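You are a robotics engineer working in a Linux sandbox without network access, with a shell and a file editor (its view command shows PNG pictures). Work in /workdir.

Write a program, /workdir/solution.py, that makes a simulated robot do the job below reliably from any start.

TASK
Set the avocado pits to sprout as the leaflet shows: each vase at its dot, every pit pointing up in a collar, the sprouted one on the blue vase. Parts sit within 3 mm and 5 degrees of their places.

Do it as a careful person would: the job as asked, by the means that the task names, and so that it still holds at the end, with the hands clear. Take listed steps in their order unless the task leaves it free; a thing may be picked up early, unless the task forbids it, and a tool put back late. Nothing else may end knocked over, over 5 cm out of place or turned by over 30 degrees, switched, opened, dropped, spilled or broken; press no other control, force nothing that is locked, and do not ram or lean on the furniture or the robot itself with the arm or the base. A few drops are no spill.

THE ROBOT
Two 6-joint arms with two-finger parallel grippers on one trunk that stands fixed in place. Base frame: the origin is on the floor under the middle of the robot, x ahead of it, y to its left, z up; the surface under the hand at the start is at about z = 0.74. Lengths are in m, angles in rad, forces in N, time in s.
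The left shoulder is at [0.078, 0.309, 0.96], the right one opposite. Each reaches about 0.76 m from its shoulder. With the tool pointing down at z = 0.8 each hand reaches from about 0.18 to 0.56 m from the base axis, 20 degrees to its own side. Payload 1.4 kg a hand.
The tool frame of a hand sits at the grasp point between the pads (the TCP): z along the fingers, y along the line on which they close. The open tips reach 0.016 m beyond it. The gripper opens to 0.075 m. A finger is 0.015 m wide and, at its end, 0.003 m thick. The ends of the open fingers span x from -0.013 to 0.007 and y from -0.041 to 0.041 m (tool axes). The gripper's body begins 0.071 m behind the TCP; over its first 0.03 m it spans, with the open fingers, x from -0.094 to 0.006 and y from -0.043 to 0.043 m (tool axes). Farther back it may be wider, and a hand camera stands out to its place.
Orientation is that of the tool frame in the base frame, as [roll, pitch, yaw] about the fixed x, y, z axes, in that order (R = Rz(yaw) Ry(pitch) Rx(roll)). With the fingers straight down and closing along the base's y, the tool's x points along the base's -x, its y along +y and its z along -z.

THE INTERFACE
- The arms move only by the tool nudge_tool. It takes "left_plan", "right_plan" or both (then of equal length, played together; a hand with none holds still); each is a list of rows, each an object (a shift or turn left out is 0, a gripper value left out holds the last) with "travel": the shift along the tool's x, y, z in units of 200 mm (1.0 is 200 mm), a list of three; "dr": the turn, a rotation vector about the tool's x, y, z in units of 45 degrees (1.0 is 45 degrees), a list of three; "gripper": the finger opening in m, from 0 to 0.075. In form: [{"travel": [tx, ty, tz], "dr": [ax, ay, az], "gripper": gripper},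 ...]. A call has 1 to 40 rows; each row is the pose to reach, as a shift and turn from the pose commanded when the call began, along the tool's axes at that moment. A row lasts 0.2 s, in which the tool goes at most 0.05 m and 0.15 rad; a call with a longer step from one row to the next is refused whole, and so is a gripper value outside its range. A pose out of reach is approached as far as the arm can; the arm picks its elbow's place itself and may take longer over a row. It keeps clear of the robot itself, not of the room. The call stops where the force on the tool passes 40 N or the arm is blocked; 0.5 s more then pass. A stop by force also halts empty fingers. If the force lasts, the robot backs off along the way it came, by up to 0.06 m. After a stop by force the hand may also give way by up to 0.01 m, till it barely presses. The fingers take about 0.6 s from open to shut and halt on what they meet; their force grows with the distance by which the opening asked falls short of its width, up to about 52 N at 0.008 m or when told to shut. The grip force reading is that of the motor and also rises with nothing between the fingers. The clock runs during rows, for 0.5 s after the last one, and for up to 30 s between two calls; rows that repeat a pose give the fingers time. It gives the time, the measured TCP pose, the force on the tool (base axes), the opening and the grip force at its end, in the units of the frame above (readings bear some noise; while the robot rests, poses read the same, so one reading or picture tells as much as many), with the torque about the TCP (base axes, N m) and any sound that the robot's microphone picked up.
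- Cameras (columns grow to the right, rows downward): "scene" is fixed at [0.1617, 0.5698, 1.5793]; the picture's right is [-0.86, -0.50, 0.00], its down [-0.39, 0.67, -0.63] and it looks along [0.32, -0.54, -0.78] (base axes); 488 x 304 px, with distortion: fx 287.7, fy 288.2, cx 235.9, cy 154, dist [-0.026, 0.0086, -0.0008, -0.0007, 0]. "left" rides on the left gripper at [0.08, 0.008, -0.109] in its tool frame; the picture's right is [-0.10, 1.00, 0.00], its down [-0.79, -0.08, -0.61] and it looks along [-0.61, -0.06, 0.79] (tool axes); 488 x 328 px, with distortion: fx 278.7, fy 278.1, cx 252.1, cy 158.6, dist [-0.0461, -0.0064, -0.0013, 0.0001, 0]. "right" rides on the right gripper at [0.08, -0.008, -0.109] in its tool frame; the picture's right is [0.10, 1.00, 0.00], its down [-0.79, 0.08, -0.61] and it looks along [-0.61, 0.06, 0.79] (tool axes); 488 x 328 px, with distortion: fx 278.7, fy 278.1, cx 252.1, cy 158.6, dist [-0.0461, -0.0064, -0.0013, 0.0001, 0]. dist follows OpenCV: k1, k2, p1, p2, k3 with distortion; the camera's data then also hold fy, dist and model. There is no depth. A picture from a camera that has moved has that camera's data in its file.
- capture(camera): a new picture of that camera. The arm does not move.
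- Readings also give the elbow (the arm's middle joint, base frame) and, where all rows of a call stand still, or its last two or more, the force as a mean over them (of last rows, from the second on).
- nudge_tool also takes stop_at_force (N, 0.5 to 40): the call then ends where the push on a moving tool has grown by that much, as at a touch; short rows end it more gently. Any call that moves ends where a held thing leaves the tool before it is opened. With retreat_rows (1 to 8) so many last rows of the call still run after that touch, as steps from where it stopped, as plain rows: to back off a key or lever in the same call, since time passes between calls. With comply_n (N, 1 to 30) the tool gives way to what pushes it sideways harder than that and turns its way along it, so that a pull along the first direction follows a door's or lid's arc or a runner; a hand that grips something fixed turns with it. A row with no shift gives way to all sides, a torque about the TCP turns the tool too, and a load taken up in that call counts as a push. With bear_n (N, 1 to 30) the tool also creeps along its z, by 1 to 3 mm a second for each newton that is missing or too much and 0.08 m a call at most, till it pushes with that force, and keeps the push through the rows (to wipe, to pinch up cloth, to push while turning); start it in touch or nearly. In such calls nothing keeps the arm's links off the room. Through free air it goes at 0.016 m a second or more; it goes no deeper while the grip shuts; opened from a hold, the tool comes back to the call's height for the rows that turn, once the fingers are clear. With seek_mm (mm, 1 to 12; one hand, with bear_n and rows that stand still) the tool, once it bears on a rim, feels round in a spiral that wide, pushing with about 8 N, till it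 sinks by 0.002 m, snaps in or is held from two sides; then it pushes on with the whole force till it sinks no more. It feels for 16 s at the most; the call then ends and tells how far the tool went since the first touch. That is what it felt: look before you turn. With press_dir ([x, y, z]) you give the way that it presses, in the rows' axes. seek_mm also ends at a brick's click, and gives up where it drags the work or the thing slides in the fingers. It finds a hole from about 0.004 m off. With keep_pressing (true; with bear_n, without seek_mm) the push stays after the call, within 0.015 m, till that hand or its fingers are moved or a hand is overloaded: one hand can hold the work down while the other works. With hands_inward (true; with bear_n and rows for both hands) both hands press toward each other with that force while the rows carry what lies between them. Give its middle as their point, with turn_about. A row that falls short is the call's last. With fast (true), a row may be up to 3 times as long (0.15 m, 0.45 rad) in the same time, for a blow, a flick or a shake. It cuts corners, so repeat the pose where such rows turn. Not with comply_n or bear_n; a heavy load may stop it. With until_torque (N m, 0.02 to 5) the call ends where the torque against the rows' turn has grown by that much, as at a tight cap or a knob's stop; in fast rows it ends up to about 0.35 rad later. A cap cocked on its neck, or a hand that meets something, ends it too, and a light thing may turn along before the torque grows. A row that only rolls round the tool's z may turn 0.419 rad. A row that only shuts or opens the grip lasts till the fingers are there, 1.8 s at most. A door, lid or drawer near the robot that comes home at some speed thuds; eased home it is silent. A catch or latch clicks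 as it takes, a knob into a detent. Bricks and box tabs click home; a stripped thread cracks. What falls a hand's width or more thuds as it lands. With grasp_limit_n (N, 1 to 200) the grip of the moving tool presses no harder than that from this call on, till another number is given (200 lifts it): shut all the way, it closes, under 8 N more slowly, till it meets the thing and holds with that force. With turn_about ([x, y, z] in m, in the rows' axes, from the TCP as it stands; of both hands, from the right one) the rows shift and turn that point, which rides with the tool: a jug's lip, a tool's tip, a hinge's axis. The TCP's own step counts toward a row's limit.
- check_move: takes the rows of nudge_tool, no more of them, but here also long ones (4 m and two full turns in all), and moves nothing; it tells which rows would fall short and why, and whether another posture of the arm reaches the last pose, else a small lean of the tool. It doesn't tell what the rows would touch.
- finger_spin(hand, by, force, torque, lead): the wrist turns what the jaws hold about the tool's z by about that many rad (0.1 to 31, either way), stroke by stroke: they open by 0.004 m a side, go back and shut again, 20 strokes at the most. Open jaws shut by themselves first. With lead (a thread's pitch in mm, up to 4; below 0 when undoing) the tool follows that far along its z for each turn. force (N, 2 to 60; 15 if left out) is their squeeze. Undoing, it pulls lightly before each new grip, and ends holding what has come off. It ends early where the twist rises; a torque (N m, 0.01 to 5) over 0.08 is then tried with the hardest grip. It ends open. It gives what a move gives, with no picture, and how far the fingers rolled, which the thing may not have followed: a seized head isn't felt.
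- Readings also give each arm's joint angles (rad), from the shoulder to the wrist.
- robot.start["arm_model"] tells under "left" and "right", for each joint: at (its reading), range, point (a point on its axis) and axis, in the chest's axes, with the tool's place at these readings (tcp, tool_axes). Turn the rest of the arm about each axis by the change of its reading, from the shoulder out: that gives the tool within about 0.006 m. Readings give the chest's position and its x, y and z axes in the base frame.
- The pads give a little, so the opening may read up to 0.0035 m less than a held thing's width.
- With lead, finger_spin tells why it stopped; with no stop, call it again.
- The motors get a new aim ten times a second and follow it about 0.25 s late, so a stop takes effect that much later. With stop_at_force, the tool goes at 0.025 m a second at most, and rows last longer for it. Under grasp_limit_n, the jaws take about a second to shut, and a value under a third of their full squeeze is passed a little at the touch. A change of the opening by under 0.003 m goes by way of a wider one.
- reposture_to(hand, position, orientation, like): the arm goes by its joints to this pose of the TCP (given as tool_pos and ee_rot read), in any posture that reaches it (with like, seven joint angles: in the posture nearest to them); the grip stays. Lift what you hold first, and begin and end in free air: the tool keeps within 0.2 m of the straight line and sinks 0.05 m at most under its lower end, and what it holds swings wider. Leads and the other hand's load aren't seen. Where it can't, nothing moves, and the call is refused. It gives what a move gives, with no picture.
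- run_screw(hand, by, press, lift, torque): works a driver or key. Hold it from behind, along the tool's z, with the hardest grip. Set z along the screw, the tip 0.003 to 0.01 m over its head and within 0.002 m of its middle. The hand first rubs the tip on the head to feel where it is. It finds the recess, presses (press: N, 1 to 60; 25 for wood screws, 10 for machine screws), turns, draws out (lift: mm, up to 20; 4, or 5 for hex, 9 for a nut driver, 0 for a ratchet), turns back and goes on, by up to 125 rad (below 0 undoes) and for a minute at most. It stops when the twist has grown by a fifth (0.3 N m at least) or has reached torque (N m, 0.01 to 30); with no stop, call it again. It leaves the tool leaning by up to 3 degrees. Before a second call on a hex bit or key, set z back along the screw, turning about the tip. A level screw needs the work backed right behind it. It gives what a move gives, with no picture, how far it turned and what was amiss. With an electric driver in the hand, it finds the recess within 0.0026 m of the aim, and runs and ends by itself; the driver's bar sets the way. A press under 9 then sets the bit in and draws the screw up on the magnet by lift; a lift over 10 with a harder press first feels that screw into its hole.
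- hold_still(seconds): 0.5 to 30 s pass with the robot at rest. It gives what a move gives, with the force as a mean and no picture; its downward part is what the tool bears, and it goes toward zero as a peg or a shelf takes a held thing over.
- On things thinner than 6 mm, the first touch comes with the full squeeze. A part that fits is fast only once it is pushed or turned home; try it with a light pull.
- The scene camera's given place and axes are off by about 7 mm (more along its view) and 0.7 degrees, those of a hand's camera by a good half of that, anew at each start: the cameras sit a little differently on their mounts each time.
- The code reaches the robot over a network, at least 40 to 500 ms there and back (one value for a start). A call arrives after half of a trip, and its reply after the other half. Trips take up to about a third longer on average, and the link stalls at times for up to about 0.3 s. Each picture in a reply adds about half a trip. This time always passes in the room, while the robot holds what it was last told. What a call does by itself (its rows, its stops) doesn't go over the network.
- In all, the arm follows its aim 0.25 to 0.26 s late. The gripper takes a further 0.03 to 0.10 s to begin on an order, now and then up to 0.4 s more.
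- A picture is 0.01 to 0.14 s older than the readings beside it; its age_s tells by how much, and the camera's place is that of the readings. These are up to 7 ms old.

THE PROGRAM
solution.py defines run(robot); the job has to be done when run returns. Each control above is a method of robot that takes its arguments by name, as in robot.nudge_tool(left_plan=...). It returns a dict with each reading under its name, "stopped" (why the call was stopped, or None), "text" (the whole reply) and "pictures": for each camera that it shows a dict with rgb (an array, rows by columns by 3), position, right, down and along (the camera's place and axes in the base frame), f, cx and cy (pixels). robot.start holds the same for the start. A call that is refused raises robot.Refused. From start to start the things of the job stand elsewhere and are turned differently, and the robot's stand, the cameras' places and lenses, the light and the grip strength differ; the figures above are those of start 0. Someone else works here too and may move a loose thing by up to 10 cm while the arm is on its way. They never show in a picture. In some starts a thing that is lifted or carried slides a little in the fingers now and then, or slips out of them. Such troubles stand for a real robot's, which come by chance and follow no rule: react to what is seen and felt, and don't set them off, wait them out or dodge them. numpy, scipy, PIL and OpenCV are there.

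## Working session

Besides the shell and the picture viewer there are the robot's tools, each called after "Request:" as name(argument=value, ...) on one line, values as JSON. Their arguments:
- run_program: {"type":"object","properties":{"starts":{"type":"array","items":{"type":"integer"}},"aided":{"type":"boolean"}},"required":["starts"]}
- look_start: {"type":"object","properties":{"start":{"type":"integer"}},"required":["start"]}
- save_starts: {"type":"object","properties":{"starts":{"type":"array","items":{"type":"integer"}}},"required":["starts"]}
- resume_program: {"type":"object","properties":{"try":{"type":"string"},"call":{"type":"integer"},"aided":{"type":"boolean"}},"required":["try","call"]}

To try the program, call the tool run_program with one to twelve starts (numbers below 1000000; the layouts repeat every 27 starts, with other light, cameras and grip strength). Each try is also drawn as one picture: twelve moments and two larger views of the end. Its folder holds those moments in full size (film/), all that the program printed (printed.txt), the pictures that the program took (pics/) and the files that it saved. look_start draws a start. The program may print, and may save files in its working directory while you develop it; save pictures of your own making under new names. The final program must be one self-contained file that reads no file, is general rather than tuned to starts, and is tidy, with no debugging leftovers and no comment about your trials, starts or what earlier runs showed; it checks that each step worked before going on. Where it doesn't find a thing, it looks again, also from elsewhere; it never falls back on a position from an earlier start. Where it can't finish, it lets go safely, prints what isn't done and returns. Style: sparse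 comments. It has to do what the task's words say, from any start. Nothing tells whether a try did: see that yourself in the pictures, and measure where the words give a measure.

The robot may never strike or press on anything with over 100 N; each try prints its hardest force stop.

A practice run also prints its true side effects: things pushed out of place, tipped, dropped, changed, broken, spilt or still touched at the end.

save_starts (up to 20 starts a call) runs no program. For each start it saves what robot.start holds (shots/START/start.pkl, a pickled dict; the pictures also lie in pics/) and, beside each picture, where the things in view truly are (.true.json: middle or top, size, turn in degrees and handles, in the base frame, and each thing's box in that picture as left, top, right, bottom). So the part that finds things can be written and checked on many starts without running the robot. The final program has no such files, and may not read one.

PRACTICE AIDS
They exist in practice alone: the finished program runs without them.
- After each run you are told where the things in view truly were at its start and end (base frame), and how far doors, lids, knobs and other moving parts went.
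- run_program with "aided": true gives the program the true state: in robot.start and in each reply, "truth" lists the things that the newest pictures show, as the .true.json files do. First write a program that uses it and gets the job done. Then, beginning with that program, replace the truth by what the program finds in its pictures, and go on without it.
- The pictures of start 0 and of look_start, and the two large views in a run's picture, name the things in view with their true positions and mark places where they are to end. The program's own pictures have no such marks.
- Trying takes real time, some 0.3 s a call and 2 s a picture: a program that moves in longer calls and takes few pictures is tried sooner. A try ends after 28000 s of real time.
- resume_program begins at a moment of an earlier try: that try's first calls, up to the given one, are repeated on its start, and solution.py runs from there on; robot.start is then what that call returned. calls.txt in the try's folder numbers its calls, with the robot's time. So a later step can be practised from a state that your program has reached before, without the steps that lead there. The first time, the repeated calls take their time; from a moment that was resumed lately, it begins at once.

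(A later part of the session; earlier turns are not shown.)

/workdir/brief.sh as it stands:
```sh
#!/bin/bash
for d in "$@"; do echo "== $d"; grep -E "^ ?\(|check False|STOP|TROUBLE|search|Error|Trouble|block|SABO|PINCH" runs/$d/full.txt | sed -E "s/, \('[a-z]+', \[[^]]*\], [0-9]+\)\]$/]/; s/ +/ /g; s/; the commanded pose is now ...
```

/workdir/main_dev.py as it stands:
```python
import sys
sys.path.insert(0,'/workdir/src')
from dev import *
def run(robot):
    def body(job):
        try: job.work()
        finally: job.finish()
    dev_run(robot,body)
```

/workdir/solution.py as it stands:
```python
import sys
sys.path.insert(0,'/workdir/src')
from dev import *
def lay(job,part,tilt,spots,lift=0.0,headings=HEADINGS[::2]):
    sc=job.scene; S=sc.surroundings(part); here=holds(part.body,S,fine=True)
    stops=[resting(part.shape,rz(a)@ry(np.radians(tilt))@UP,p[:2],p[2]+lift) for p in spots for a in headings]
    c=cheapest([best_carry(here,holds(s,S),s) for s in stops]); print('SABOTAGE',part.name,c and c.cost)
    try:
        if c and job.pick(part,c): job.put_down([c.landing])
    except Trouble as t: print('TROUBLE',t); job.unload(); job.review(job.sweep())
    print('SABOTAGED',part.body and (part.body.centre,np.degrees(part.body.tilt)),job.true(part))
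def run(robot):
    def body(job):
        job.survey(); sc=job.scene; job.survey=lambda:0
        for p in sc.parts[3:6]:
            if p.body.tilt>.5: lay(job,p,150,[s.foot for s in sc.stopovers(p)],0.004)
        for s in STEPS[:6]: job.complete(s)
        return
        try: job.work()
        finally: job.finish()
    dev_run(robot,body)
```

```bash
cd /workdir; cat src/scene.py
```

```text
from plan import *

VASES = ('orange', 'green', 'blue')
# How high a part's foot sits over the foot of what carries it.
ON_STAND, COLLAR_SINK, PIT_IN_COLLAR = 0.0065, 0.0100, 0.011
# The merits at which a fit counts as a likely, and as a sure, find.
LIKELY = {'vase': 0.35, 'collar': 0.42, 'pit': 0.55}
SURE = {'vase': 0.6, 'collar': 0.66, 'pit': 0.72}
# The tilts at which parts are laid down. A collar that is let go on its rim tips over toward its foot.
LYING_TILT = {'pit': 108, 'sprout': 100, 'collar': 81}
TRUNK = [Box(pose(np.eye(3), centre), size) for centre, size in [
    ([0, 0, 0.43], [0.37, 0.565, 0.885]), ([-0.1, 0, 0.6], [0.22, 0.8, 1.2]),
    ([0.06, 0.3, 0.5], [0.15, 0.15, 1.02]), ([0.06, -0.3, 0.5], [0.15, 0.15, 1.02])]]


class Part:
    """body is None while the part's place is unknown. sound tells if it sits well at its seat; None until checked.

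    gauged tells that its attitude is known better than a single view shows it. doubts, refusals and misses count how
    often it was not seen at its place, failed a check, and did not go into its seat.
    """

    def __init__(self, name):
        self.name, self.shape = name, SHAPES[name]
        self.body, self.last_place, self.merit, self.sound = None, None, 0.0, None
        self.gauged, self.doubts, self.refusals, self.misses = False, 0, 0, 0

    def lose(self):
        self.last_place = self.body.centre if self.body else self.last_place
        self.body, self.sound, self.gauged = None, None, False


class Scene:
    """What is known of the table: the fixtures, and each part's body where it was last seen."""

    def __init__(self, board):
        self.board, self.block, self.leaflet, self.stands = board, None, None, []
        self.parts = [Part(name) for name in (*VASES, 'collar', 'collar', 'collar', 'pit', 'pit', 'sprout')]
        self.order = 0

    def things(self, *without):
        bodies = [part.body for part in self.parts if part not in without]
        return [thing for thing in (self.board, self.block, self.leaflet, *self.stands, *bodies)
                if thing and thing not in without]

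    def zone(self, low, high):
        """A box by its bounds from the board's middle: to the left, toward the robot, and over the table."""
        low, high = np.array(low), np.array(high)
        return Box(self.board.T @ pose(np.eye(3), (low + high) / 2 - BOARD_SIZE[2] / 2 * UP), high - low)

    def obstacles(self, *without):
        """The things, and the surroundings that are not surveyed and so are given a wide berth."""
        beyond = [self.zone((0.56, -0.6, 0), (1.2, 0.3, 0.08)), self.zone((0.7, -0.6, 0), (1.2, 0.3, 0.3)),
                  self.zone((-0.9, -0.6, 0), (-0.57, 0.4, 0.8)), *TRUNK]
        if self.leaflet is None:
            beyond += [self.zone((-0.6, -0.6, 0), (0.6, -0.17, 0.28)), self.zone((-0.6, -0.2, 0), (0.6, 0.27, 0.13))]
        return self.things(*without) + beyond

    def surroundings(self, *without):
        """The obstacles at a grasp. The fingertips may come closer to a seated collar than to anything else."""
        snug = [part.body for part in self.parts if part.sound and part.name == 'collar']
        return [solid.moved(pose(np.eye(3), -0.003 * UP)) if solid in snug else solid for solid in self.obstacles(*without)]

    def unknown(self):
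        """The space that a lost part may be in."""
        return self.zone((-0.6, -0.3, 0), (0.6, 0.3, 0.12))

    def ground(self, P):
        """The points of the table, board or block straight under some points."""
        P = np.array(P, float)
        P[..., 2] = TABLE_Z
        for slab, top in ((self.board, BOARD_Z), (self.block, BLOCK_Z)):
            P[..., 2] = np.where(np.all(np.abs(slab.local(P)[..., :2]) < slab.size[:2] / 2, -1), top, P[..., 2])
        return P

    def levelled(self, body):
        """The body stood upright, or a vase laid flat, on what seems to carry it; None if it does not rest so."""
        shape, levels = body.shape, self.ground(body.centre + 0.012 * circle(6)[0])[:, 2]
        if shape.kind == 'vase' and abs(body.axis[2]) < 0.06:
            axis = unit(body.axis * [1, 1, 0])
        elif body.tilt < (0.17 if shape.kind == 'vase' else 0.1):
            axis, levels = UP, [BOARD_Z + ON_STAND] if shape.kind == 'pit' else [*levels, BLOCK_Z - SOCKET_DEPTH]
        else:
            return None
        rest = min((resting(shape, axis, body.centre[:2], z) for z in levels), key=lambda b: abs(b.centre - body.centre)[2])
        return rest if abs(rest.centre - body.centre)[2] < 0.006 else None

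    def upheld(self, body, others):
        """Whether a body touches things all round its middle, as it must to stay where it is."""
        P = apply(body.T, body.shape.skin)
        gaps = np.min([P[:, 2] - TABLE_Z, *[thing.distance(P) for thing in others]], 0)
        touches = P[gaps < (0.011 if body.shape.kind == 'pit' else 0.005)] - body.centre
        return len(touches) > 0 and (touches @ circle(12)[0].T).max(0).min() > -0.008

    def refit(self, body, views, sd, others):
        fit = judge(fit_solid(body, views, sd, others), views, others)
        fit.upheld = self.upheld(fit.solid, others)
        fit.merit *= 1.0 if fit.upheld else 0.5
        return fit

    def follow(self, part, views, shift, level):
        """A part's fit near its last pose, at rest if `level` and it fits so. trust is its support, less if it is sunk or afloat."""
        others, body = self.things(part), part.body
        fits = [self.refit(body, views, [0.08] * 3 + [shift] * 3, others)]
        near = fits[0].solid if fits[0].support > 0.45 else body
        rest = level and (body if part.gauged else self.levelled(near))
        if rest:
            lean = 0.02 if body.shape.kind == 'pit' and not part.gauged else 0.004
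            fits.append(self.refit(rest, views, [lean, lean, 0.05, shift, shift, 0.001], others))
        for fit in fits:
            fit.trust = fit.support - 0.1 * (not fit.upheld) - 0.15 * self.sunk(fit.solid)
        return fits[-1] if fits[-1].trust > fits[0].trust - 0.12 else fits[0]

    def identify(self, shape, place, views, others):
        """The best fit of a shape near a point on the ground, in any attitude."""
        def polish(fit):
            nearest = best_views(fit.solid, views, others, 4)
            return self.refit(fit.solid, nearest, [0.08] * 3 + [0.002] * 3, others) if nearest else fit

        levels = set(self.ground(place + 0.015 * circle(6)[0])[:, 2] + ON_STAND * (shape.kind == 'pit'))
        guesses = [resting(shape, UP, place[:2], z) for z in levels]
        chosen = best_views(guesses[0], views, others, 3)
        if not chosen:
            return None
        fits = [polish(self.refit(guess, chosen, [0.04] * 3 + [0.007, 0.007, 0.004], others)) for guess in guesses]
        if max(fit.merit for fit in fits) < SURE[shape.kind]:
            tipped = [self.refit(resting(shape, axis, place[:2], place[2]), chosen, [0.18] * 3 + [0.008, 0.008, 0.004], others)
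                      for axis in attitudes(shape)]
            fits += map(polish, sorted(tipped, key=lambda fit: -fit.support * (fit.fill > 0.1))[:4])
        return max(fits, key=lambda fit: fit.merit)

    def search_grid(self):
        return self.ground(apply(self.board.T, ground_grid((-0.57, 0.53), (-0.34, 0.36), 0.005, 0)))

    def least_seen(self, views, tried):
        """The point most worth a look for the lost parts."""
        P = self.search_grid()[::6, ::6].reshape(-1, 3) + 0.015 * UP
        P = P[np.min([solid.distance(P) for solid in self.things() + TRUNK], 0) > 0.01]
        P = P[~self.leaflet.crossed(np.array([0.2, self.leaflet.centre[1], 1.2]), P)]
        places = [part.last_place for part in self.lost() if part.last_place is not None]
        worth = 0.05 + sum(np.exp(-np.sum((P - place)[:, :2] ** 2, 1) / 0.12 ** 2) for place in places) * np.ones(len(P))
        for view in views:
            eye = view.C[:3, 3]
            worth[view.shows(P, 20) & (np.linalg.norm(P - eye, axis=1) < 0.55) & in_sight(P, eye, self.things())] *= 0.3
        for place in tried:
            worth[np.linalg.norm(P - place, axis=1) < 0.07] *= 0.3
        return P[np.argmax(np.exp(-np.sum((P[:, None] - P) ** 2, 2) / 0.06 ** 2) @ worth)]

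    def stopovers(self, part, clear_of=None, axes=None):
        """Poses at free, flat spots where a part may be put down to be taken anew."""
        shape = part.shape
        P = self.ground(apply(self.board.T, ground_grid((-0.45, 0.46), (-0.08, 0.23), 0.02, 0)).reshape(-1, 3))
        ring = self.ground(P[:, None] + (shape.height / 2 + 0.015) * circle(12)[0])
        flat = np.all(ring[..., 2] == P[:, None, 2], 1) & (P[:, 2] < BLOCK_Z)
        room = np.min([thing.distance(P + 0.025 * UP) for thing in self.things(part, self.board)], 0)
        reach = np.min([np.linalg.norm((P - arm_base(hand))[:, :2], axis=1) for hand in HANDS], 0)
        worth = np.minimum(room, 0.13) - 0.5 * np.abs(reach - 0.38) - 0.1 * np.linalg.norm(P - part.body.centre, axis=1)
        free, spots = flat & (room > shape.height / 2 + 0.025), []
        if clear_of is not None:
            free &= np.linalg.norm(P - clear_of, axis=1) > 0.12
        while len(spots) < 3 and free.any():
            spots.append(P[np.argmax(np.where(free, worth, -np.inf))])
            free &= np.linalg.norm(P - spots[-1], axis=1) > 0.09
        lying = [rz(a) @ ry(np.radians(LYING_TILT.get(part.name, 90))) @ UP for a in HEADINGS[::3]]
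        axes = axes or {'vase': [UP, *lying], 'collar': lying if part.body.tilt > 1.9 else [UP],
                        'pit': lying if part.body.tilt > 0.7 else []}[shape.kind]
        stands = [Body(shape, shifted(stand.T, ON_STAND * UP)) for stand in self.stands if shape.kind == 'pit']
        bodies = [body for body in stands if not self.clashes(body, part)]
        bodies += [resting(shape, axis, spot[:2], spot[2]) for spot in spots for axis in axes]
        return [body for body in bodies
                if np.linalg.norm(body.centre - part.body.centre) > 0.04 or angle(body.axis, part.body.axis) > 0.35]

    def sunk(self, body):
        P = apply(body.T, body.shape.skin)
        return min(P[:, 2].min() - TABLE_Z, self.board.distance(P).min(), self.block.distance(P).min()) < -0.006

    def clashes(self, body, *without):
        P = apply(body.T, body.shape.skin)
        gaps = [thing.distance(P) for thing in self.things(*without)]
        return self.sunk(body) or any(gap.min() < -0.006 or np.median(gap) < 0.002 for gap in gaps)

    def lost(self):
        return [part for part in self.parts if part.body is None]

    def find_parts(self, views, ghosts=()):
        """Looks in some views for every lost part, passing over the places of known look-alikes."""
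        grid = self.search_grid()
        for name in (*VASES, 'collar', 'pit'):
            lost = [part for part in self.lost() if part.shape.tint == name]
            if not lost:
                continue
            at_seats = [Body(SHAPES[name], seat) for seat in self.free_seats(name)]
            chosen = [(body, best_views(body, views, self.things(), 3)) for body in at_seats]
            found = [self.refit(body, seen, [0.05] * 3 + [0.003] * 3, self.things()) for body, seen in chosen if seen]
            found = [fit for fit in found if fit.merit > 0.8 * SURE[SHAPES[name].kind]]
            for place in colour_peaks(SHAPES[name], views, grid, self.leaflet, 8):
                others = self.things() + [fit.solid for fit in found if fit.merit > SURE[SHAPES[name].kind]]
                if min(thing.distance(place + 0.022 * UP) for thing in others) < 0.008:
                    continue
                fit = self.identify(SHAPES[name], place, views, others)
                print('   ?', name, place, fit and (round(fit.support, 2), round(fit.fill, 2), round(fit.merit, 2), round(np.degrees(fit.solid.tilt)), self.clashes(fit.solid)))  #dbg
                if fit and fit.merit > LIKELY[fit.solid.shape.kind] and not self.clashes(fit.solid):
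                    place = fit.solid.centre
                    if not self.leaflet.hides(place) and all(np.linalg.norm(place - ghost) > 0.03 for ghost in ghosts):
                        found.append(fit)
                if sum(fit.merit > SURE[fit.solid.shape.kind] for fit in found) >= len(lost):
                    break
            for fit in sorted(found, key=lambda fit: -fit.merit):
                leafy = name == 'pit' and leafiness(fit.solid, views) > 0.25
                if name == 'pit': print('   leaf', leafiness(fit.solid, views))  #dbg
                part = next((part for part in lost if part.body is None and (part.name == 'sprout') == leafy), None)
                if part and not self.clashes(fit.solid):
                    part.body, part.merit = Body(part.shape, (self.levelled(fit.solid) or fit.solid).T), fit.merit

    def note_stands(self):
        for part in self.parts:
            body = part.body
            if body and body.shape.kind == 'pit' and body.tilt < 0.3 and abs(body.foot[2] - BOARD_Z - ON_STAND) < 0.005:
                spot = np.append(body.foot[:2], BOARD_Z)
                if all(np.linalg.norm(stand.foot - spot) > 0.03 for stand in self.stands):
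                    self.stands.append(Body(STAND, pose(np.eye(3), spot)))

    def dots(self, views):
        """For each dot's place in sight on the block's near face, how much it has that dot's colour."""
        scores, span = [], np.arange(-4, 5, 2) / 1000
        for k, name in zip((1, 0, -1), VASES):
            P = apply(self.block.T, lattice(k * SOCKET_PITCH + span, [BLOCK_SIZE[1] / 2 + 0.001], span))
            seen = [view.sample(view.colour(name), view.project(P)).mean() for view in views
                    if unit(view.C[:3, 3] - P[12]) @ self.block.T[:3, 1] > 0.3 and view.shows(P).all() and
                    in_sight(P, view.C[:3, 3], self.things(self.block), 0.003).all()]
            scores += [np.median(seen)] if seen else []
        return scores

    def carrier(self, name, level):
        return self.seated(name, level - 1).body if level else self.block

    def seat(self, name, level, under=None):
        """Where the vase of that name (level 0), its collar (1) or its pit (2) belongs, given what is under it."""
        under = under or self.carrier(name, level)
        if level == 0:
            return pose(np.eye(3), under.socket(self.order * (1 - VASES.index(name))))
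        return pose(np.eye(3), under.foot + under.axis * (under.shape.height - COLLAR_SINK if level == 1 else PIT_IN_COLLAR))

    def candidates(self, name, level):
        wanted = (name, 'collar', 'sprout' if name == 'blue' else 'pit')[level]
        return [part for part in self.parts if part.name == wanted]

    def seated(self, name, level):
        """The part that is at that seat, be it askew."""
        if level and not self.seated(name, level - 1):
            return None
        seat = self.seat(name, level)[:3, 3]
        return next((part for part in self.candidates(name, level) if part.body and
                     np.linalg.norm(part.body.centre - seat - part.shape.height / 2 * UP) < 0.025), None)

    def stack(self, name):
        return list(filter(None, (self.seated(name, level) for level in range(3))))

    def stack_of(self, part):
        return next((stack for stack in map(self.stack, VASES) if part in stack), [part])

    def free_seats(self, tint):
        """The empty seats that a part of this tint could be sitting in."""
        steps = [(name, len(self.stack(name))) for name in VASES if self.order]
        return [self.seat(name, level) for name, level in steps if (name, 'collar', 'pit', None)[level] == tint]

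    def removal(self, part):
        carry = plan_removal(part.body, self.surroundings(part), self.stopovers(part, clear_of=part.body.centre))
        return carry and (part, carry)

    def next_carry(self, name, level):
        """The part to take next and its carry: toward that seat, or else out of the way of what belongs there."""
        there, goal = self.seated(name, level), Body(self.candidates(name, level)[0].shape, self.seat(name, level))
        parts = [there] if there else [part for part in self.candidates(name, level) if part.body and not part.sound]

        def toward_seat(*without):
            plans = [(part, plan_carry(part.body, goal, self.surroundings(part, *without), partial(self.stopovers, part)))
                     for part in parts if not self.clashes(goal, part, *without)]
            return min([plan for plan in plans if plan[1]], key=lambda plan: plan[1].cost, default=None)

        def nearness(other):
            return min(np.linalg.norm(other.body.centre - body.centre) for body in [goal, *[part.body for part in parts]])

        if there and there is not self.stack(name)[-1]:
            return self.removal(self.stack(name)[-1])
        plan = toward_seat()
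        if plan or not parts:
            return plan
        near = sorted([part for part in self.parts if part.body and not part.sound and part not in parts], key=nearness)[:3]
        for group in [[other] for other in near] + [near]:
            for other in group if toward_seat(*group) else []:
                plan = self.removal(other)
                if plan:
                    return plan
        return None

    def is_done(self, name, level):
        return bool(getattr(self.seated(name, level), 'sound', None))
```

```bash
cd /workdir; cat src/watch.py
```

```text
from arm import *
from scene import *

NEARLY_SHUT = 0.004
CARRY_PACE = 0.35
# Where to look from the board's middle (left, toward the robot), then azimuth, elevation, distance and roll.
SURVEY = {
    'left': [(0.1, 0.14, -0.5, 1.2, 0.33, -0.6), (0.3, -0.05, -0.4, 0.6, 0.4, -0.3), (0.36, 0.03, 0.3, 0.95, 0.38, 0),
             (0.05, -0.03, 0, 0.45, 0.38, 0), (0, 0, -0.1, 0.85, 0.42, 0.6)],
    'right': [(-0.05, 0.14, 0.5, 1.2, 0.33, 0.6), (0.22, 0.05, 0.3, 0.65, 0.45, 0.3), (-0.05, -0.03, 0, 0.45, 0.38, 0),
              (-0.22, 0.03, -0.2, 0.8, 0.34, 0), (0, 0, 0.1, 0.85, 0.42, -0.6)],
}


class Trouble(Exception):
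    pass


class Watch:
    """Moves the arms about and keeps the scene up to date with their cameras."""

    def __init__(self, robot):
        self.robot, self.scene, self.busy, self.vain_searches = robot, None, None, 0
        self.arms = {hand: Arm(robot, hand) for hand in HANDS}

    def park(self, hand):
        """Where a hand waits: to its own side, the right one short of the wall."""
        if hand == 'left':
            return pose(tool_axes(0.3, 0), [0.24, 0.45, 1.02])
        return pose(tool_axes(0, 0), [0.25, max(self.scene.board.centre[1] - 0.47, -0.42) if self.scene else -0.3, 1.02])

    def obstacles(self, hand):
        other = 'right' if hand == 'left' else 'left'
        return self.scene.obstacles() + [Box(shifted(self.park(other), 0.16 * UP), [0.26, 0.18, 0.38]),
                                         Box(pose(np.eye(3), arm_base(other) + [0.02, 0, 0.14]), [0.16, 0.16, 0.4])]

    def use(self, hand):
        """Gives an arm, with the other one out of its way."""
        if self.busy not in (None, hand):
            self.go(self.arms[self.busy], self.park(self.busy))
        self.busy = hand
        return self.arms[hand]

    def go(self, arm, T, opening=None, held=None, wary=False):
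        """Takes a free way to T; a wary one also keeps above wherever a lost part might be."""
        width, solids = max(arm.width, opening or 0), self.obstacles(arm.hand)
        if wary:
            self.rise(arm)
        way = route(arm.hand, arm.tool, T, width, solids + [self.scene.unknown()] * wary, held)
        if way is None or not arm.travel(way, opening, CARRY_PACE if held else 1.0):
            if way is None or not held or arm.width > 0.75 * width:
                bar(arm.hand, T)
            raise Trouble('the %s arm found no free way' % arm.hand)

    def rise(self, arm):
        for height in np.arange(TABLE_Z + 0.17 - arm.tool[2, 3], 0.01, -0.02):
            way = between(arm.tool, shifted(arm.tool, height * UP), 8)
            q, room = postures(arm.hand, way)
            if room.min() > 0.05 and clearance(arm.hand, q, way, arm.width, self.obstacles(arm.hand)).min() > 0.002:
                return arm.move(way[-1], step=0.015)
        return False

    def look_at(self, hand, target, azimuth, *wish, without=()):
        """A view of a point from about an azimuth to the arm's own direction; None where the hand cannot get one."""
        x, y, _ = target - arm_base(hand)
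        wary = bool(self.scene.lost())
        solids = self.obstacles(hand) + [self.scene.unknown()] * wary
        T = vantage(hand, target, (np.arctan2(y, x) + azimuth, *wish), NEARLY_SHUT, solids, self.scene.things(*without))
        if T is None:
            return None
        arm = self.use(hand)
        self.go(arm, T, NEARLY_SHUT, wary=wary)
        return arm.look()

    def looks(self, target, azimuths, elevation, distance, without=()):
        """A view of a point from each azimuth, by whichever hand is better placed."""
        views = []
        for azimuth in azimuths:
            hands = sorted(HANDS, key=lambda hand: np.linalg.norm(target - arm_base(hand)) - 0.1 * (hand == self.busy))
            tries = (self.look_at(hand, target, azimuth, elevation, distance, 0, without=without) for hand in hands)
            views.append(next(filter(None, tries), None))
        return list(filter(None, views))

    def sweep(self):
        """Views of the whole work area, by both hands."""
        hands, scene = sorted(HANDS, key=lambda hand: hand != self.busy), self.scene
        views = [self.look_at(hand, apply(scene.board.T, [left, near, 0.04]), *wish, without=[scene.block, *scene.parts])
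                 for hand in hands for left, near, *wish in SURVEY[hand]]
        return list(filter(None, views))

    def survey(self):
        """Finds the board, calibrates the arms on it and on the block, and finds everything else."""
        opened, views = [], []
        for hand, arm in self.arms.items():
            arm.travel([self.park(hand)], OPEN)
        for hand in ('right', 'left'):
            arm = self.arms[hand]
            arm.travel([pose(tool_axes(-0.25 * SIDE[hand], 0.35), [0.3, 0.03 + 0.17 * SIDE[hand], 1.08])])
            opened.append(arm.look())
            arm.grip(NEARLY_SHUT)
            views.append(arm.look())
            if hand == 'right':
                arm.travel([self.park(hand)])
        self.busy = 'left'
        self.scene = scene = Scene(self.calibrate(views, opened).board)
        self.arms['right'].travel([self.park('right')])
        views += self.sweep()
        calibration = self.calibrate(views, opened)
        calibration.add_block(block_places(views, 1)[0])
        supports = calibration.learn(views)
        print('calibration', supports)  #dbg
        if np.median(supports) < 0.6:
            raise Trouble('the block was not found')
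        self.adopt(calibration, views)
        self.calibration, scene.board, scene.block = calibration, calibration.board, calibration.block
        scene.leaflet = find_leaflet(views[::2], scene.board, scene.things()).solid
        self.search(views, thorough=True)
        scene.note_stands()
        scene.order = self.read_dots(views)

    def read_dots(self, views):
        """+1 if the block's dots face the robot, -1 if that face is blank and so the dots are on the far one."""
        face = apply(self.scene.block.T, [0, BLOCK_SIZE[1] / 2 + 0.025, 0.01])
        for azimuth in (0.0, 0.5, -0.5, 1.0):
            dots = self.scene.dots(views)
            print('dots', dots)  #dbg
            if len(dots) > 1 and not 0.05 < np.median(dots) < 0.2:
                return 1 if np.median(dots) > 0.12 else -1
            views = views + self.looks(face, [azimuth], 0.6, 0.26)
        raise Trouble('the dots could not be read')

    def calibrate(self, views, opened):
        for hand, arm in self.arms.items():
            arm.mount = find_mount(hand, [view for view in opened + views if view.hand == hand][:5])[0]
        for view in views:
            self.arms[view.hand].prepare(view)
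        calibration = Calibration({hand: arm.mount for hand, arm in self.arms.items()}, board_places(views[:2], 1)[0])
        calibration.learn(views)
        self.adopt(calibration, views)
        return calibration

    def adopt(self, calibration, views):
        for hand, arm in self.arms.items():
            own = [view for view in views if view.hand == hand]
            arm.errors, arm.slate = calibration.errors(hand), slate_colour(own, calibration.board)
            for view in own:
                view.balance(arm.slate)

    def search(self, views, thorough=False, ghosts=()):
        """Looks for the lost parts: near where they last were, then wherever the views show least.

        Each find gets a closer look, unless it is a sure one from thorough views. ghosts are places passed over for now.
        """
        scene, ghosts, tried = self.scene, list(ghosts), []
        for attempt in range(12 if self.vain_searches < 3 else 2):
            lost, ghosts = scene.lost(), [] if attempt % 4 == 3 else ghosts
            if views:
                scene.find_parts(views, ghosts)
            for part in lost:
                if part.body and not (thorough and part.merit > SURE[part.shape.kind]):
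                    place = part.body.centre
                    ghosts += [] if self.confirm(part, views) else [place]
            if not scene.lost():
                return
            tried.append(scene.least_seen(views, tried))
            print('   search', [part.name for part in scene.lost()], tried[-1])  #dbg
            views += self.looks(tried[-1], [RNG.uniform(-0.6, 0.6)], 0.95, 0.36)
        self.vain_searches += 1

    def confirm(self, part, views):
        """Takes a close look at a part, adding to the views; False if it proves to be something else."""
        body, scene, others = part.body, self.scene, self.scene.things(part)
        views += self.looks(body.centre, (-0.5, 0.5), 0.9, 0.26, [part])
        chosen = best_views(body, views, others, 3)
        fits = [scene.refit(body, chosen, [0.1] * 3 + [0.006] * 3, others)] if chosen else []
        if not fits or fits[0].merit < SURE[part.shape.kind]:
            fits.append(scene.identify(part.shape, scene.ground(body.centre), views, others))
        fit = max(filter(None, fits), key=lambda fit: fit.merit, default=None)
        print('   confirm', part.name, body.centre, round(part.merit, 2), [(round(f.support, 2), round(f.fill, 2), round(f.merit, 2), round(np.degrees(f.solid.tilt))) for f in fits if f])  #dbg
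        fit and self.log('confirm', fit, chosen[:1])  #dbg
        if fit is None or fit.support < (0.42 if part.shape.kind == 'vase' else 0.5) or fit.merit < 0.3 or scene.clashes(fit.solid, part):
            part.body = None
            return False
        part.body = scene.levelled(fit.solid) or fit.solid
        return True

    def track(self, part, views, shift=0.004, level=True, expected=False):
        """Measures a part anew near where it is thought to be; False if it is not there."""
        fit, kind = self.scene.follow(part, views, shift, level), part.shape.kind
        if fit.trust < 0.55 and not expected:
            wide = self.scene.follow(part, views, 0.018, level)
            fit = wide if wide.trust > max(fit.trust + 0.08, 0.55) and wide.fill > 0.2 else fit
        print('    track', part.name, fit.count, round(fit.support, 2), round(fit.trust, 2), round(fit.fill, 2), round(float(np.degrees(fit.solid.tilt)), 1), (fit.solid.centre - part.body.centre) * 1e3)  #dbg
        self.log('track ' + part.name, fit, views)  #dbg
        # The more often a part has seemed to be gone, the more likely it is just hard to see.
        strict = not expected and (fit.fill < 0.2 or kind == 'vase')
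        if fit.trust < max(0.48 - 0.05 * part.doubts if strict else 0, 0.32):
            part.doubts += 1
            return False
        part.body = fit.solid
        return True

    def review(self, views):
        """Checks that the block and the parts are still where they were thought to be."""
        scene = self.scene
        others = scene.things(scene.block, scene.board)
        if fit_solid(scene.block, views, [0.001] * 6, others).support < 0.45:
            guesses = [scene.block, Block.at(block_places(views, 1)[0])]
            fits = [fit_solid(guess, views, [1e-4, 1e-4, 0.03, 0.005, 0.005, 1e-4], others) for guess in guesses]
            scene.block = max(fits, key=lambda fit: fit.support).solid
            print('   block', [f.support for f in fits], scene.block.centre)  #dbg
        stacks = [scene.stack(name) for name in VASES]
        for stack in stacks + [[part] for part in scene.parts if part.body and part not in sum(stacks, [])]:
            for part in stack[::-1]:
                if self.still_there(part, views):
                    part.sound = part.sound if part is stack[-1] else None
                    break
                part.lose()
        self.search(views)

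    def still_there(self, part, views):
        """Whether a part is where it was. One that seems to have stirred in its seat is marked for a new check."""
        known = part.body
        chosen = best_views(known, views, self.scene.things(part), 3)
        if chosen and not self.track(part, chosen, level=not part.sound or part.shape.kind == 'vase'):
            return self.gauge(part, [])
        if part.sound:
            still = np.linalg.norm(part.body.centre - known.centre) < 0.006 and part.body.tilt < 0.075
            part.body, part.sound = known, still or None
        return True

    def gauge(self, part, views):
        """Measures a part from two sides, adding to the views; False if it is not there."""
        views += self.looks(part.body.centre, (-0.7, 0.7), 0.25, 0.2, self.scene.stack_of(part))
        part.gauged, part.sound = False, None
        part.gauged = bool(views) and self.track(part, views, 0.003, level=part.shape.kind == 'vase')
        return part.gauged
```

```bash
cd /workdir; cp main_dev.py solution.py; cp -r src src_bak4; cat judge.py
```

```text
import sys,pickle,numpy as np
sys.path.insert(0,'/workdir/src')
from job import *
for d in sys.argv[1:]:
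    L,shots,cal=pickle.load(open(f'runs/{d}/log.pkl','rb')); T=shots[-1]['truth'] or []
    for s in shots[::-1][:3]:
        T=T+[t for t in s['truth'] or [] if not any(u['name']==t['name'] and np.allclose(u.get('centre',0),t.get('centre',0),atol=.01) for u in T)]
    b=[t for t in T if 'block' in t['name']]
    if not b: print(d,'no block'); continue
    b=b[0]; a=np.radians(b['yaw']); out=[]
    for k,n in zip((-1,0,1),VASES):
        c=np.array(b['centre'][:2])+k*.095*np.array([np.cos(a),np.sin(a)])
        st=sorted([t for t in T if 'centre' in t and any(w in t['name'] for w in ('sprouting','collar','pit')) and np.linalg.norm(t['centre'][:2]-c)<.02],key=lambda t:t['centre'][2])
        out.append(n[0]+': '+' '.join('%s%.0fmm/%d°'%(t['name'][0],np.linalg.norm(t['centre'][:2]-c)*1e3,t.get('tilt',0)) for t in st))
    print(d,' | '.join(out))
```

Request:
run_program(starts=[21,25,0,3,19,20], aided=true)

```text
start 21: the program ran to its end; ended at 789 s after 492 calls; force stops 0; side effects: none; picture: runs/035_start21/film.png
truly, at the start (base frame, m): stone vase block middle [0.555, 0.15, 0.767], turned -90.0 degrees; orange sprouting vase middle [0.503, 0.469, 0.787], turned -64.0 degrees; white pit collar middle [0.336, 0.24, 0.753], turned 89.0 degrees; plain avocado pit middle [0.445, -0.06, 0.781], turned -90.0 degrees; green sprouting vase middle [0.381, 0.345, 0.797], turned 105.0 degrees; white pit collar middle [0.379, 0.168, 0.765], turned -2.0 degrees; plain avocado pit middle [0.525, -0.125, 0.781], turned -90.0 degrees; blue sprouting vase middle [0.565, 0.377, 0.807], turned -25.0 degrees; white pit collar middle [0.357, 0.019, 0.759], turned -24.0 degrees; sprouted avocado pit middle [0.606, -0.06, 0.801], turned -90.0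 degrees; short slate board middle [0.525, 0.15, 0.751], turned -90.0 degrees
truly, at the end (base frame, m): stone vase block middle [0.555, 0.15, 0.767], turned -90.0 degrees; orange sprouting vase middle [0.556, 0.245, 0.799], turned -87.0 degrees; white pit collar middle [0.556, 0.15, 0.857], turned 111.0 degrees; plain avocado pit middle [0.557, 0.246, 0.858], turned -55.0 degrees; green sprouting vase middle [0.556, 0.15, 0.809], turned 80.0 degrees; white pit collar middle [0.557, 0.246, 0.837], turned 12.0 degrees; plain avocado pit middle [0.556, 0.15, 0.878], turned -43.0 degrees; blue sprouting vase middle [0.554, 0.055, 0.819], turned 9.0 degrees; white pit collar middle [0.555, 0.055, 0.877], turned -134.0 degrees; sprouted avocado pit middle [0.555, 0.055, 0.919], turned -74.0 degrees
cpu 62 pics 123 done 111111111 trouble 0 [158]    track sprout 70 0.77 0.77 0.66 0.9 [ 0.49 -1.03 -0.

start 25: the program ran to its end; ended at 699 s after 362 calls; force stops 0; side effects: none; picture: runs/035_start25/film.png
truly, at the start (base frame, m): stone vase block middle [0.58, 0.058, 0.767], turned -96.0 degrees; orange sprouting vase middle [0.481, 0.328, 0.787], turned -69.0 degrees; white pit collar middle [0.44, 0.057, 0.765], turned 139.0 degrees; plain avocado pit middle [0.445, -0.21, 0.781], turned -90.0 degrees; green sprouting vase middle [0.299, 0.227, 0.764], turned -94.0 degrees; white pit collar middle [0.357, 0.03, 0.754], turned 180.0 degrees; plain avocado pit middle [0.525, -0.275, 0.781], turned -90.0 degrees; blue sprouting vase middle [0.598, 0.324, 0.807], turned 47.0 degrees; white pit collar middle [0.422, -0.059, 0.765], turned 11.0 degrees; sprouted avocado pit middle [0.606, -0.21, 0.801], turned -90.0 degrees; short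 slate board middle [0.525, 0.0, 0.751], turned -90.0 degrees
truly, at the end (base frame, m): stone vase block middle [0.58, 0.058, 0.767], turned -96.0 degrees; orange sprouting vase middle [0.591, 0.153, 0.799], turned -84.0 degrees; white pit collar middle [0.592, 0.152, 0.837], turned 154.0 degrees; plain avocado pit middle [0.592, 0.152, 0.858], turned -56.0 degrees; green sprouting vase middle [0.581, 0.057, 0.809], turned 110.0 degrees; white pit collar middle [0.57, -0.034, 0.877], turned -173.0 degrees; plain avocado pit middle [0.583, 0.058, 0.878], turned -55.0 degrees; blue sprouting vase middle [0.57, -0.035, 0.819], turned 20.0 degrees; white pit collar middle [0.582, 0.058, 0.857], turned 36.0 degrees; sprouted avocado pit middle [0.57, -0.034, 0.919], turned -74.0 degrees; red tape gun middle [0.374, 0.669, 0.769], turned 10.0 degrees
cpu 45 pics 98 done 111111111 trouble 0 [115]  check True [ 2.66  1.8  57.21] [ 1.37  0.41 -1.31] [(

start 0: the program ran to its end; ended at 1323 s after 700 calls; force stops 0; side effects: none; picture: runs/035_start0/film.png
truly, at the start (base frame, m): stone vase block middle [0.664, -0.008, 0.767], turned 84.0 degrees; orange sprouting vase middle [0.512, 0.235, 0.787], turned 92.0 degrees; white pit collar middle [0.497, 0.07, 0.765], turned -23.0 degrees; plain avocado pit middle [0.496, -0.256, 0.781], turned -90.0 degrees; green sprouting vase middle [0.391, 0.1, 0.785], turned 157.0 degrees; white pit collar middle [0.384, -0.015, 0.753], turned -131.0 degrees; plain avocado pit middle [0.576, -0.321, 0.781], turned -90.0 degrees; blue sprouting vase middle [0.583, 0.376, 0.764], turned -178.0 degrees; white pit collar middle [0.406, -0.156, 0.754], turned -19.0 degrees; sprouted avocado pit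 middle [0.656, -0.256, 0.801], turned -90.0 degrees; red tape gun middle [0.424, 0.619, 0.769], turned 10.0 degrees; short slate board middle [0.574, -0.046, 0.751], turned -90.0 degrees; brown carton right bottom flap middle [0.265, 0.79, 0.744], turned to -0.0 degrees (shut 90.0, open 0.0); brown carton right wall middle [0.35, 0.79, 0.744], turned to 2.0 degrees (shut 90.0, open 0.0); brown carton back bottom flap middle [0.261, 0.825, 0.751], turned to 0.0 degrees (shut 90.0, open 0.0)
truly, at the end (base frame, m): stone vase block middle [0.664, -0.008, 0.767], turned 84.0 degrees; orange sprouting vase middle [0.655, -0.102, 0.799], turned 75.0 degrees; white pit collar middle [0.655, -0.101, 0.837], turned -40.0 degrees; plain avocado pit middle [0.663, -0.008, 0.878], turned 62.0 degrees; green sprouting vase middle [0.663, -0.008, 0.809], turned 128.0 degrees; white pit collar middle [0.663, -0.007, 0.857], turned -145.0 degrees; plain avocado pit middle [0.655, -0.101, 0.858], turned -75.0 degrees; blue sprouting vase middle [0.674, 0.087, 0.819], turned 46.0 degrees; white pit collar middle [0.674, 0.086, 0.877], turned -26.0 degrees; sprouted avocado pit middle [0.675, 0.086, 0.919], turned -88.0 degrees; red tape gun middle [0.424, 0.619, 0.769], turned 10.0 degrees
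truly, parts that move: brown carton right bottom flap turns from 90 (shut) to 0 (open) degrees: -0 at the start, -0 to -0 on the way, -0 at the end; brown carton right wall turns from 90 (shut) to 0 (open) degrees: 2 at the start, 2 to 2 on the way, 2 at the end; brown carton back bottom flap turns from 90 (shut) to 0 (open) degrees: 0 at the start, 0 to 0 on the way, 0 at the end; brown carton right top flap turns from 90 (shut) to 0 (open) degrees: -0 at the start, -0 to -0 on the way, -0 at the end
cpu 60 pics 171 done 111111111 trouble 1 [199]  check True [ 1.94  0.07 57.27] [-1.64  0.2  -0.51] [(

start 3: the program ran to its end; ended at 704 s after 417 calls; force stops 0; side effects: none; picture: runs/035_start3/film.png
truly, at the start (base frame, m): stone vase block middle [0.591, 0.084, 0.767], turned -101.0 degrees; orange sprouting vase middle [0.482, 0.449, 0.764], turned 7.0 degrees; white pit collar middle [0.384, 0.161, 0.765], turned 50.0 degrees; plain avocado pit middle [0.445, -0.16, 0.781], turned -90.0 degrees; green sprouting vase middle [0.501, 0.312, 0.797], turned 55.0 degrees; white pit collar middle [0.471, 0.043, 0.765], turned 169.0 degrees; plain avocado pit middle [0.525, -0.225, 0.781], turned -90.0 degrees; blue sprouting vase middle [0.757, 0.346, 0.764], turned -91.0 degrees; white pit collar middle [0.437, -0.078, 0.765], turned -143.0 degrees; sprouted avocado pit middle [0.606, -0.16, 0.801], turned -90.0 degrees; short slate board middle [0.525, 0.05, 0.751], turned -90.0 degrees
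truly, at the end (base frame, m): stone vase block middle [0.591, 0.084, 0.767], turned -101.0 degrees; orange sprouting vase middle [0.608, 0.178, 0.799], turned -175.0 degrees; white pit collar middle [0.573, -0.008, 0.877], turned 20.0 degrees; plain avocado pit middle [0.609, 0.178, 0.858], turned -52.0 degrees; green sprouting vase middle [0.59, 0.084, 0.809], turned 33.0 degrees; white pit collar middle [0.609, 0.178, 0.837], turned -173.0 degrees; plain avocado pit middle [0.589, 0.085, 0.878], turned -66.0 degrees; blue sprouting vase middle [0.574, -0.009, 0.819], turned -138.0 degrees; white pit collar middle [0.589, 0.085, 0.857], turned -114.0 degrees; sprouted avocado pit middle [0.573, -0.008, 0.919], turned -71.0 degrees; red tape gun middle [0.374, 0.719, 0.769], turned 10.0 degrees
cpu 36 pics 102 done 111111111 trouble 0 [126]  check True [ 3.17  0.37 57.21] [-1.58  1.7   0.32] [(

start 19: the program ran to its end; ended at 843 s after 421 calls; force stops 0; side effects: none; picture: runs/035_start19/film.png
truly, at the start (base frame, m): stone vase block middle [0.595, 0.092, 0.767], turned -78.0 degrees; orange sprouting vase middle [0.572, 0.444, 0.764], turned -177.0 degrees; white pit collar middle [0.338, 0.222, 0.753], turned -33.0 degrees; plain avocado pit middle [0.439, -0.16, 0.781], turned -91.0 degrees; green sprouting vase middle [0.452, 0.279, 0.797], turned 144.0 degrees; white pit collar middle [0.391, 0.115, 0.765], turned -80.0 degrees; plain avocado pit middle [0.518, -0.226, 0.781], turned -91.0 degrees; blue sprouting vase middle [0.615, 0.318, 0.807], turned -91.0 degrees; white pit collar middle [0.403, -0.028, 0.765], turned -154.0 degrees; sprouted avocado pit middle [0.6, -0.162, 0.801], turned -91.0 degrees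; red tape gun middle [0.374, 0.719, 0.769], turned 10.0 degrees
truly, at the end (base frame, m): stone vase block middle [0.595, 0.092, 0.767], turned -78.0 degrees; orange sprouting vase middle [0.576, 0.185, 0.799], turned 107.0 degrees; white pit collar middle [0.615, 0.001, 0.877], turned -45.0 degrees; plain avocado pit middle [0.577, 0.185, 0.858], turned -43.0 degrees; green sprouting vase middle [0.596, 0.092, 0.809], turned 122.0 degrees; white pit collar middle [0.596, 0.091, 0.857], turned -71.0 degrees; plain avocado pit middle [0.596, 0.091, 0.878], turned -65.0 degrees; blue sprouting vase middle [0.615, 0.0, 0.819], turned -100.0 degrees; white pit collar middle [0.577, 0.185, 0.837], turned -127.0 degrees; sprouted avocado pit middle [0.614, 0.002, 0.919], turned -62.0 degrees; red tape gun middle [0.374, 0.719, 0.769], turned 10.0 degrees
cpu 28 pics 103 done 111111111 trouble 0 [121]    track sprout 36 0.72 0.72 0.66 0.2 [0.07 0.23 1.96]

start 20: the program ran to its end; ended at 715 s after 404 calls; force stops 0; side effects: none; picture: runs/035_start20/film.png
truly, at the start (base frame, m): stone vase block middle [0.621, 0.102, 0.767], turned -90.0 degrees; orange sprouting vase middle [0.525, 0.32, 0.787], turned -90.0 degrees; white pit collar middle [0.454, 0.228, 0.765], turned 96.0 degrees; plain avocado pit middle [0.445, -0.16, 0.781], turned -90.0 degrees; green sprouting vase middle [0.31, 0.306, 0.764], turned -91.0 degrees; white pit collar middle [0.46, 0.054, 0.765], turned 143.0 degrees; plain avocado pit middle [0.526, -0.225, 0.781], turned -90.0 degrees; blue sprouting vase middle [0.554, 0.404, 0.795], turned 133.0 degrees; white pit collar middle [0.418, -0.027, 0.765], turned -6.0 degrees; sprouted avocado pit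 middle [0.606, -0.16, 0.801], turned -90.0 degrees; red tape gun middle [0.374, 0.719, 0.769], turned 10.0 degrees
truly, at the end (base frame, m): stone vase block middle [0.621, 0.102, 0.767], turned -90.0 degrees; orange sprouting vase middle [0.621, 0.198, 0.799], turned -99.0 degrees; white pit collar middle [0.621, 0.198, 0.837], turned 97.0 degrees; plain avocado pit middle [0.621, 0.197, 0.858], turned -50.0 degrees; green sprouting vase middle [0.622, 0.102, 0.809], turned 74.0 degrees; white pit collar middle [0.622, 0.102, 0.857], turned 155.0 degrees; plain avocado pit middle [0.622, 0.102, 0.878], turned -49.0 degrees; blue sprouting vase middle [0.621, 0.008, 0.819], turned 101.0 degrees; white pit collar middle [0.62, 0.008, 0.877], turned 7.0 degrees; sprouted avocado pit middle [0.62, 0.008, 0.919], turned -70.0 degrees; red tape gun middle [0.374, 0.719, 0.769], turned 10.0 degrees
cpu 33 pics 104 done 111111111 trouble 0 [124]    track sprout 109 0.72 0.72 0.61 1.0 [ 1.25 -0.28  0
```

```bash
cd /workdir; python judge.py 035_start21 035_start25 035_start0 035_start3 035_start19 035_start20; ./brief.sh 035_start0 035_start21 035_start19
```

```text
035_start21 o: o1mm/0° w2mm/0° p2mm/1° | g: g1mm/0° w1mm/0° p1mm/1° | b: b1mm/0° w0mm/0° s0mm/0°
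035_start25 o: o1mm/0° w2mm/0° p2mm/1° | g: g1mm/0° w2mm/0° p3mm/3° | b: b1mm/0° w2mm/0° s2mm/1°
035_start0 o: o1mm/0° w2mm/0° p2mm/1° | g: g1mm/0° w1mm/0° p1mm/2° | b: b1mm/0° w0mm/0° s1mm/2°
035_start3 o: o1mm/0° w1mm/0° p1mm/2° | g: g1mm/0° w2mm/0° p2mm/2° | b: b1mm/0° w1mm/0° s1mm/1°
035_start19 o: o1mm/0° w2mm/0° p2mm/1° | g: g1mm/0° w1mm/0° p1mm/1° | b: b1mm/0° w2mm/0° s3mm/1°
035_start20 o: o1mm/0° w1mm/0° p0mm/2° | g: g1mm/0° w1mm/0° p1mm/2° | b: b1mm/0° w1mm/0° s1mm/2°
== 035_start0
 (orange, 0) orange right 2.1 h 0.038 lean 60 t 82
 (orange, 0) orange left 2.5 h 0.038 lean 60 t 89
 (orange, 0) orange right 0.4 h 0.038 lean 50 t 118
 (green, 0) green right 0.4 h 0.054 lean 55 t 178
 (blue, 0) blue left 5.1 h 0.064 lean 11 stopover t 232
 search [blue] [0.52 0.41 0.76]
 (blue, 0) blue left 5.1 h 0.064 lean 15 stopover t 266
 (blue, 0) blue left 0.6 h 0.064 lean 25 t 317
 (orange, 1) collar right 0.1 h 0.021 lean 45 t 368
 (green, 1) collar right 6.1 h 0.021 lean 55 t 428
 (blue, 1) collar left 2.4 h 0.021 lean 50 t 483
 (orange, 2) pit right 1.0 h 0.021 lean 45 t 546
[84] check False [ 4.32 5.8 56.84] [ 2.06 -0.83 -0.53] [(plain, [0.656, -0.102, 0.858], 8)]
 (orange, 2) pit right 4.9 h 0.021 lean 43 t 620
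[96] check False [ 3.31 -1.3 57.19] [ 2.08 2.61 -0.5 ] [(plain, [0.656, -0.101, 0.858], 4)]
 (orange, 2) pit right 3.1 h 0.021 lean 42 t 701
 (orange, 2) pit right 1.0 h 0.021 lean 45 t 752
 STOP row 7 (right hand): the held thing left the tool [-1.7 -0.4 0.5] 0.0161 
 TROUBLE the lift was stopped
 (orange, 2) pit right 1.0 h 0.021 lean 42 t 836
 (green, 2) pit right 18.7 h 0.021 lean 24 stopover t 904
 (green, 2) pit right 13.9 h 0.021 lean 27 t 978
[152] check False [-6.06 -4.25 56.82] [3.46 2.17 0.33] [(plain, [0.663, -0.009, 0.878], 9)]
 (green, 2) pit right 6.2 h 0.021 lean 62 t 1039
 (blue, 2) sprout right 11.7 h 0.021 lean 55 stopover t 1095
 (blue, 2) sprout left 9.7 h 0.021 lean 56 t 1140
 (blue, 2) sprout left 3.9 h 0.021 lean 25 t 1218
== 035_start21
 (orange, 0) orange left 0.3 h 0.038 lean 40 t 119
 (green, 0) green left 0.3 h 0.054 lean 30 t 171
 (blue, 0) blue left 0.4 h 0.064 lean 55 t 226
 (blue, 0) blue left 0.6 h 0.064 lean 50 t 325
 (orange, 1) collar left 0.1 h 0.021 lean 35 t 380
 (green, 1) collar left 0.3 h 0.021 lean 25 t 426
 (blue, 1) collar right 2.2 h 0.021 lean 19 t 472
 (orange, 2) pit left 1.0 h 0.021 lean 30 t 527
 (green, 2) pit left 1.0 h 0.021 lean 45 t 589
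[129] check False [ 3.33 -2.55 57.15] [ 1.17 -0.27 -0.5 ] [(plain, [0.557, 0.15, 0.878], 4)]
 (green, 2) pit left 2.0 h 0.021 lean 26 t 660
 (blue, 2) sprout right 2.4 h 0.021 lean 45 t 721
== 035_start19
 (orange, 0) orange left 3.8 h 0.038 lean 30 t 88
 (green, 0) green left 0.3 h 0.054 lean 40 t 155
 (blue, 0) blue left 0.4 h 0.064 lean 55 t 220
 (orange, 1) collar left 0.1 h 0.021 lean 40 t 276
 (green, 1) collar left 0.1 h 0.021 lean 40 t 324
 (blue, 1) collar right 0.5 h 0.021 lean 45 t 400
 (orange, 2) pit left 0.9 h 0.021 lean 35 t 472
 (orange, 2) pit left 0.9 h 0.021 lean 34 t 532
 (green, 2) pit right 3.6 h 0.021 lean 50 t 607
 (blue, 2) sprout right 2.8 h 0.021 lean 45 t 686
[104] check False [ 1.4 5.34 57.03] [ 1.78 -0.34 -0.75] [(white, [0.614, 0.001, 0.877], 0)]
 (blue, 2) sprout left 5.0 h 0.021 lean 48 t 761
```

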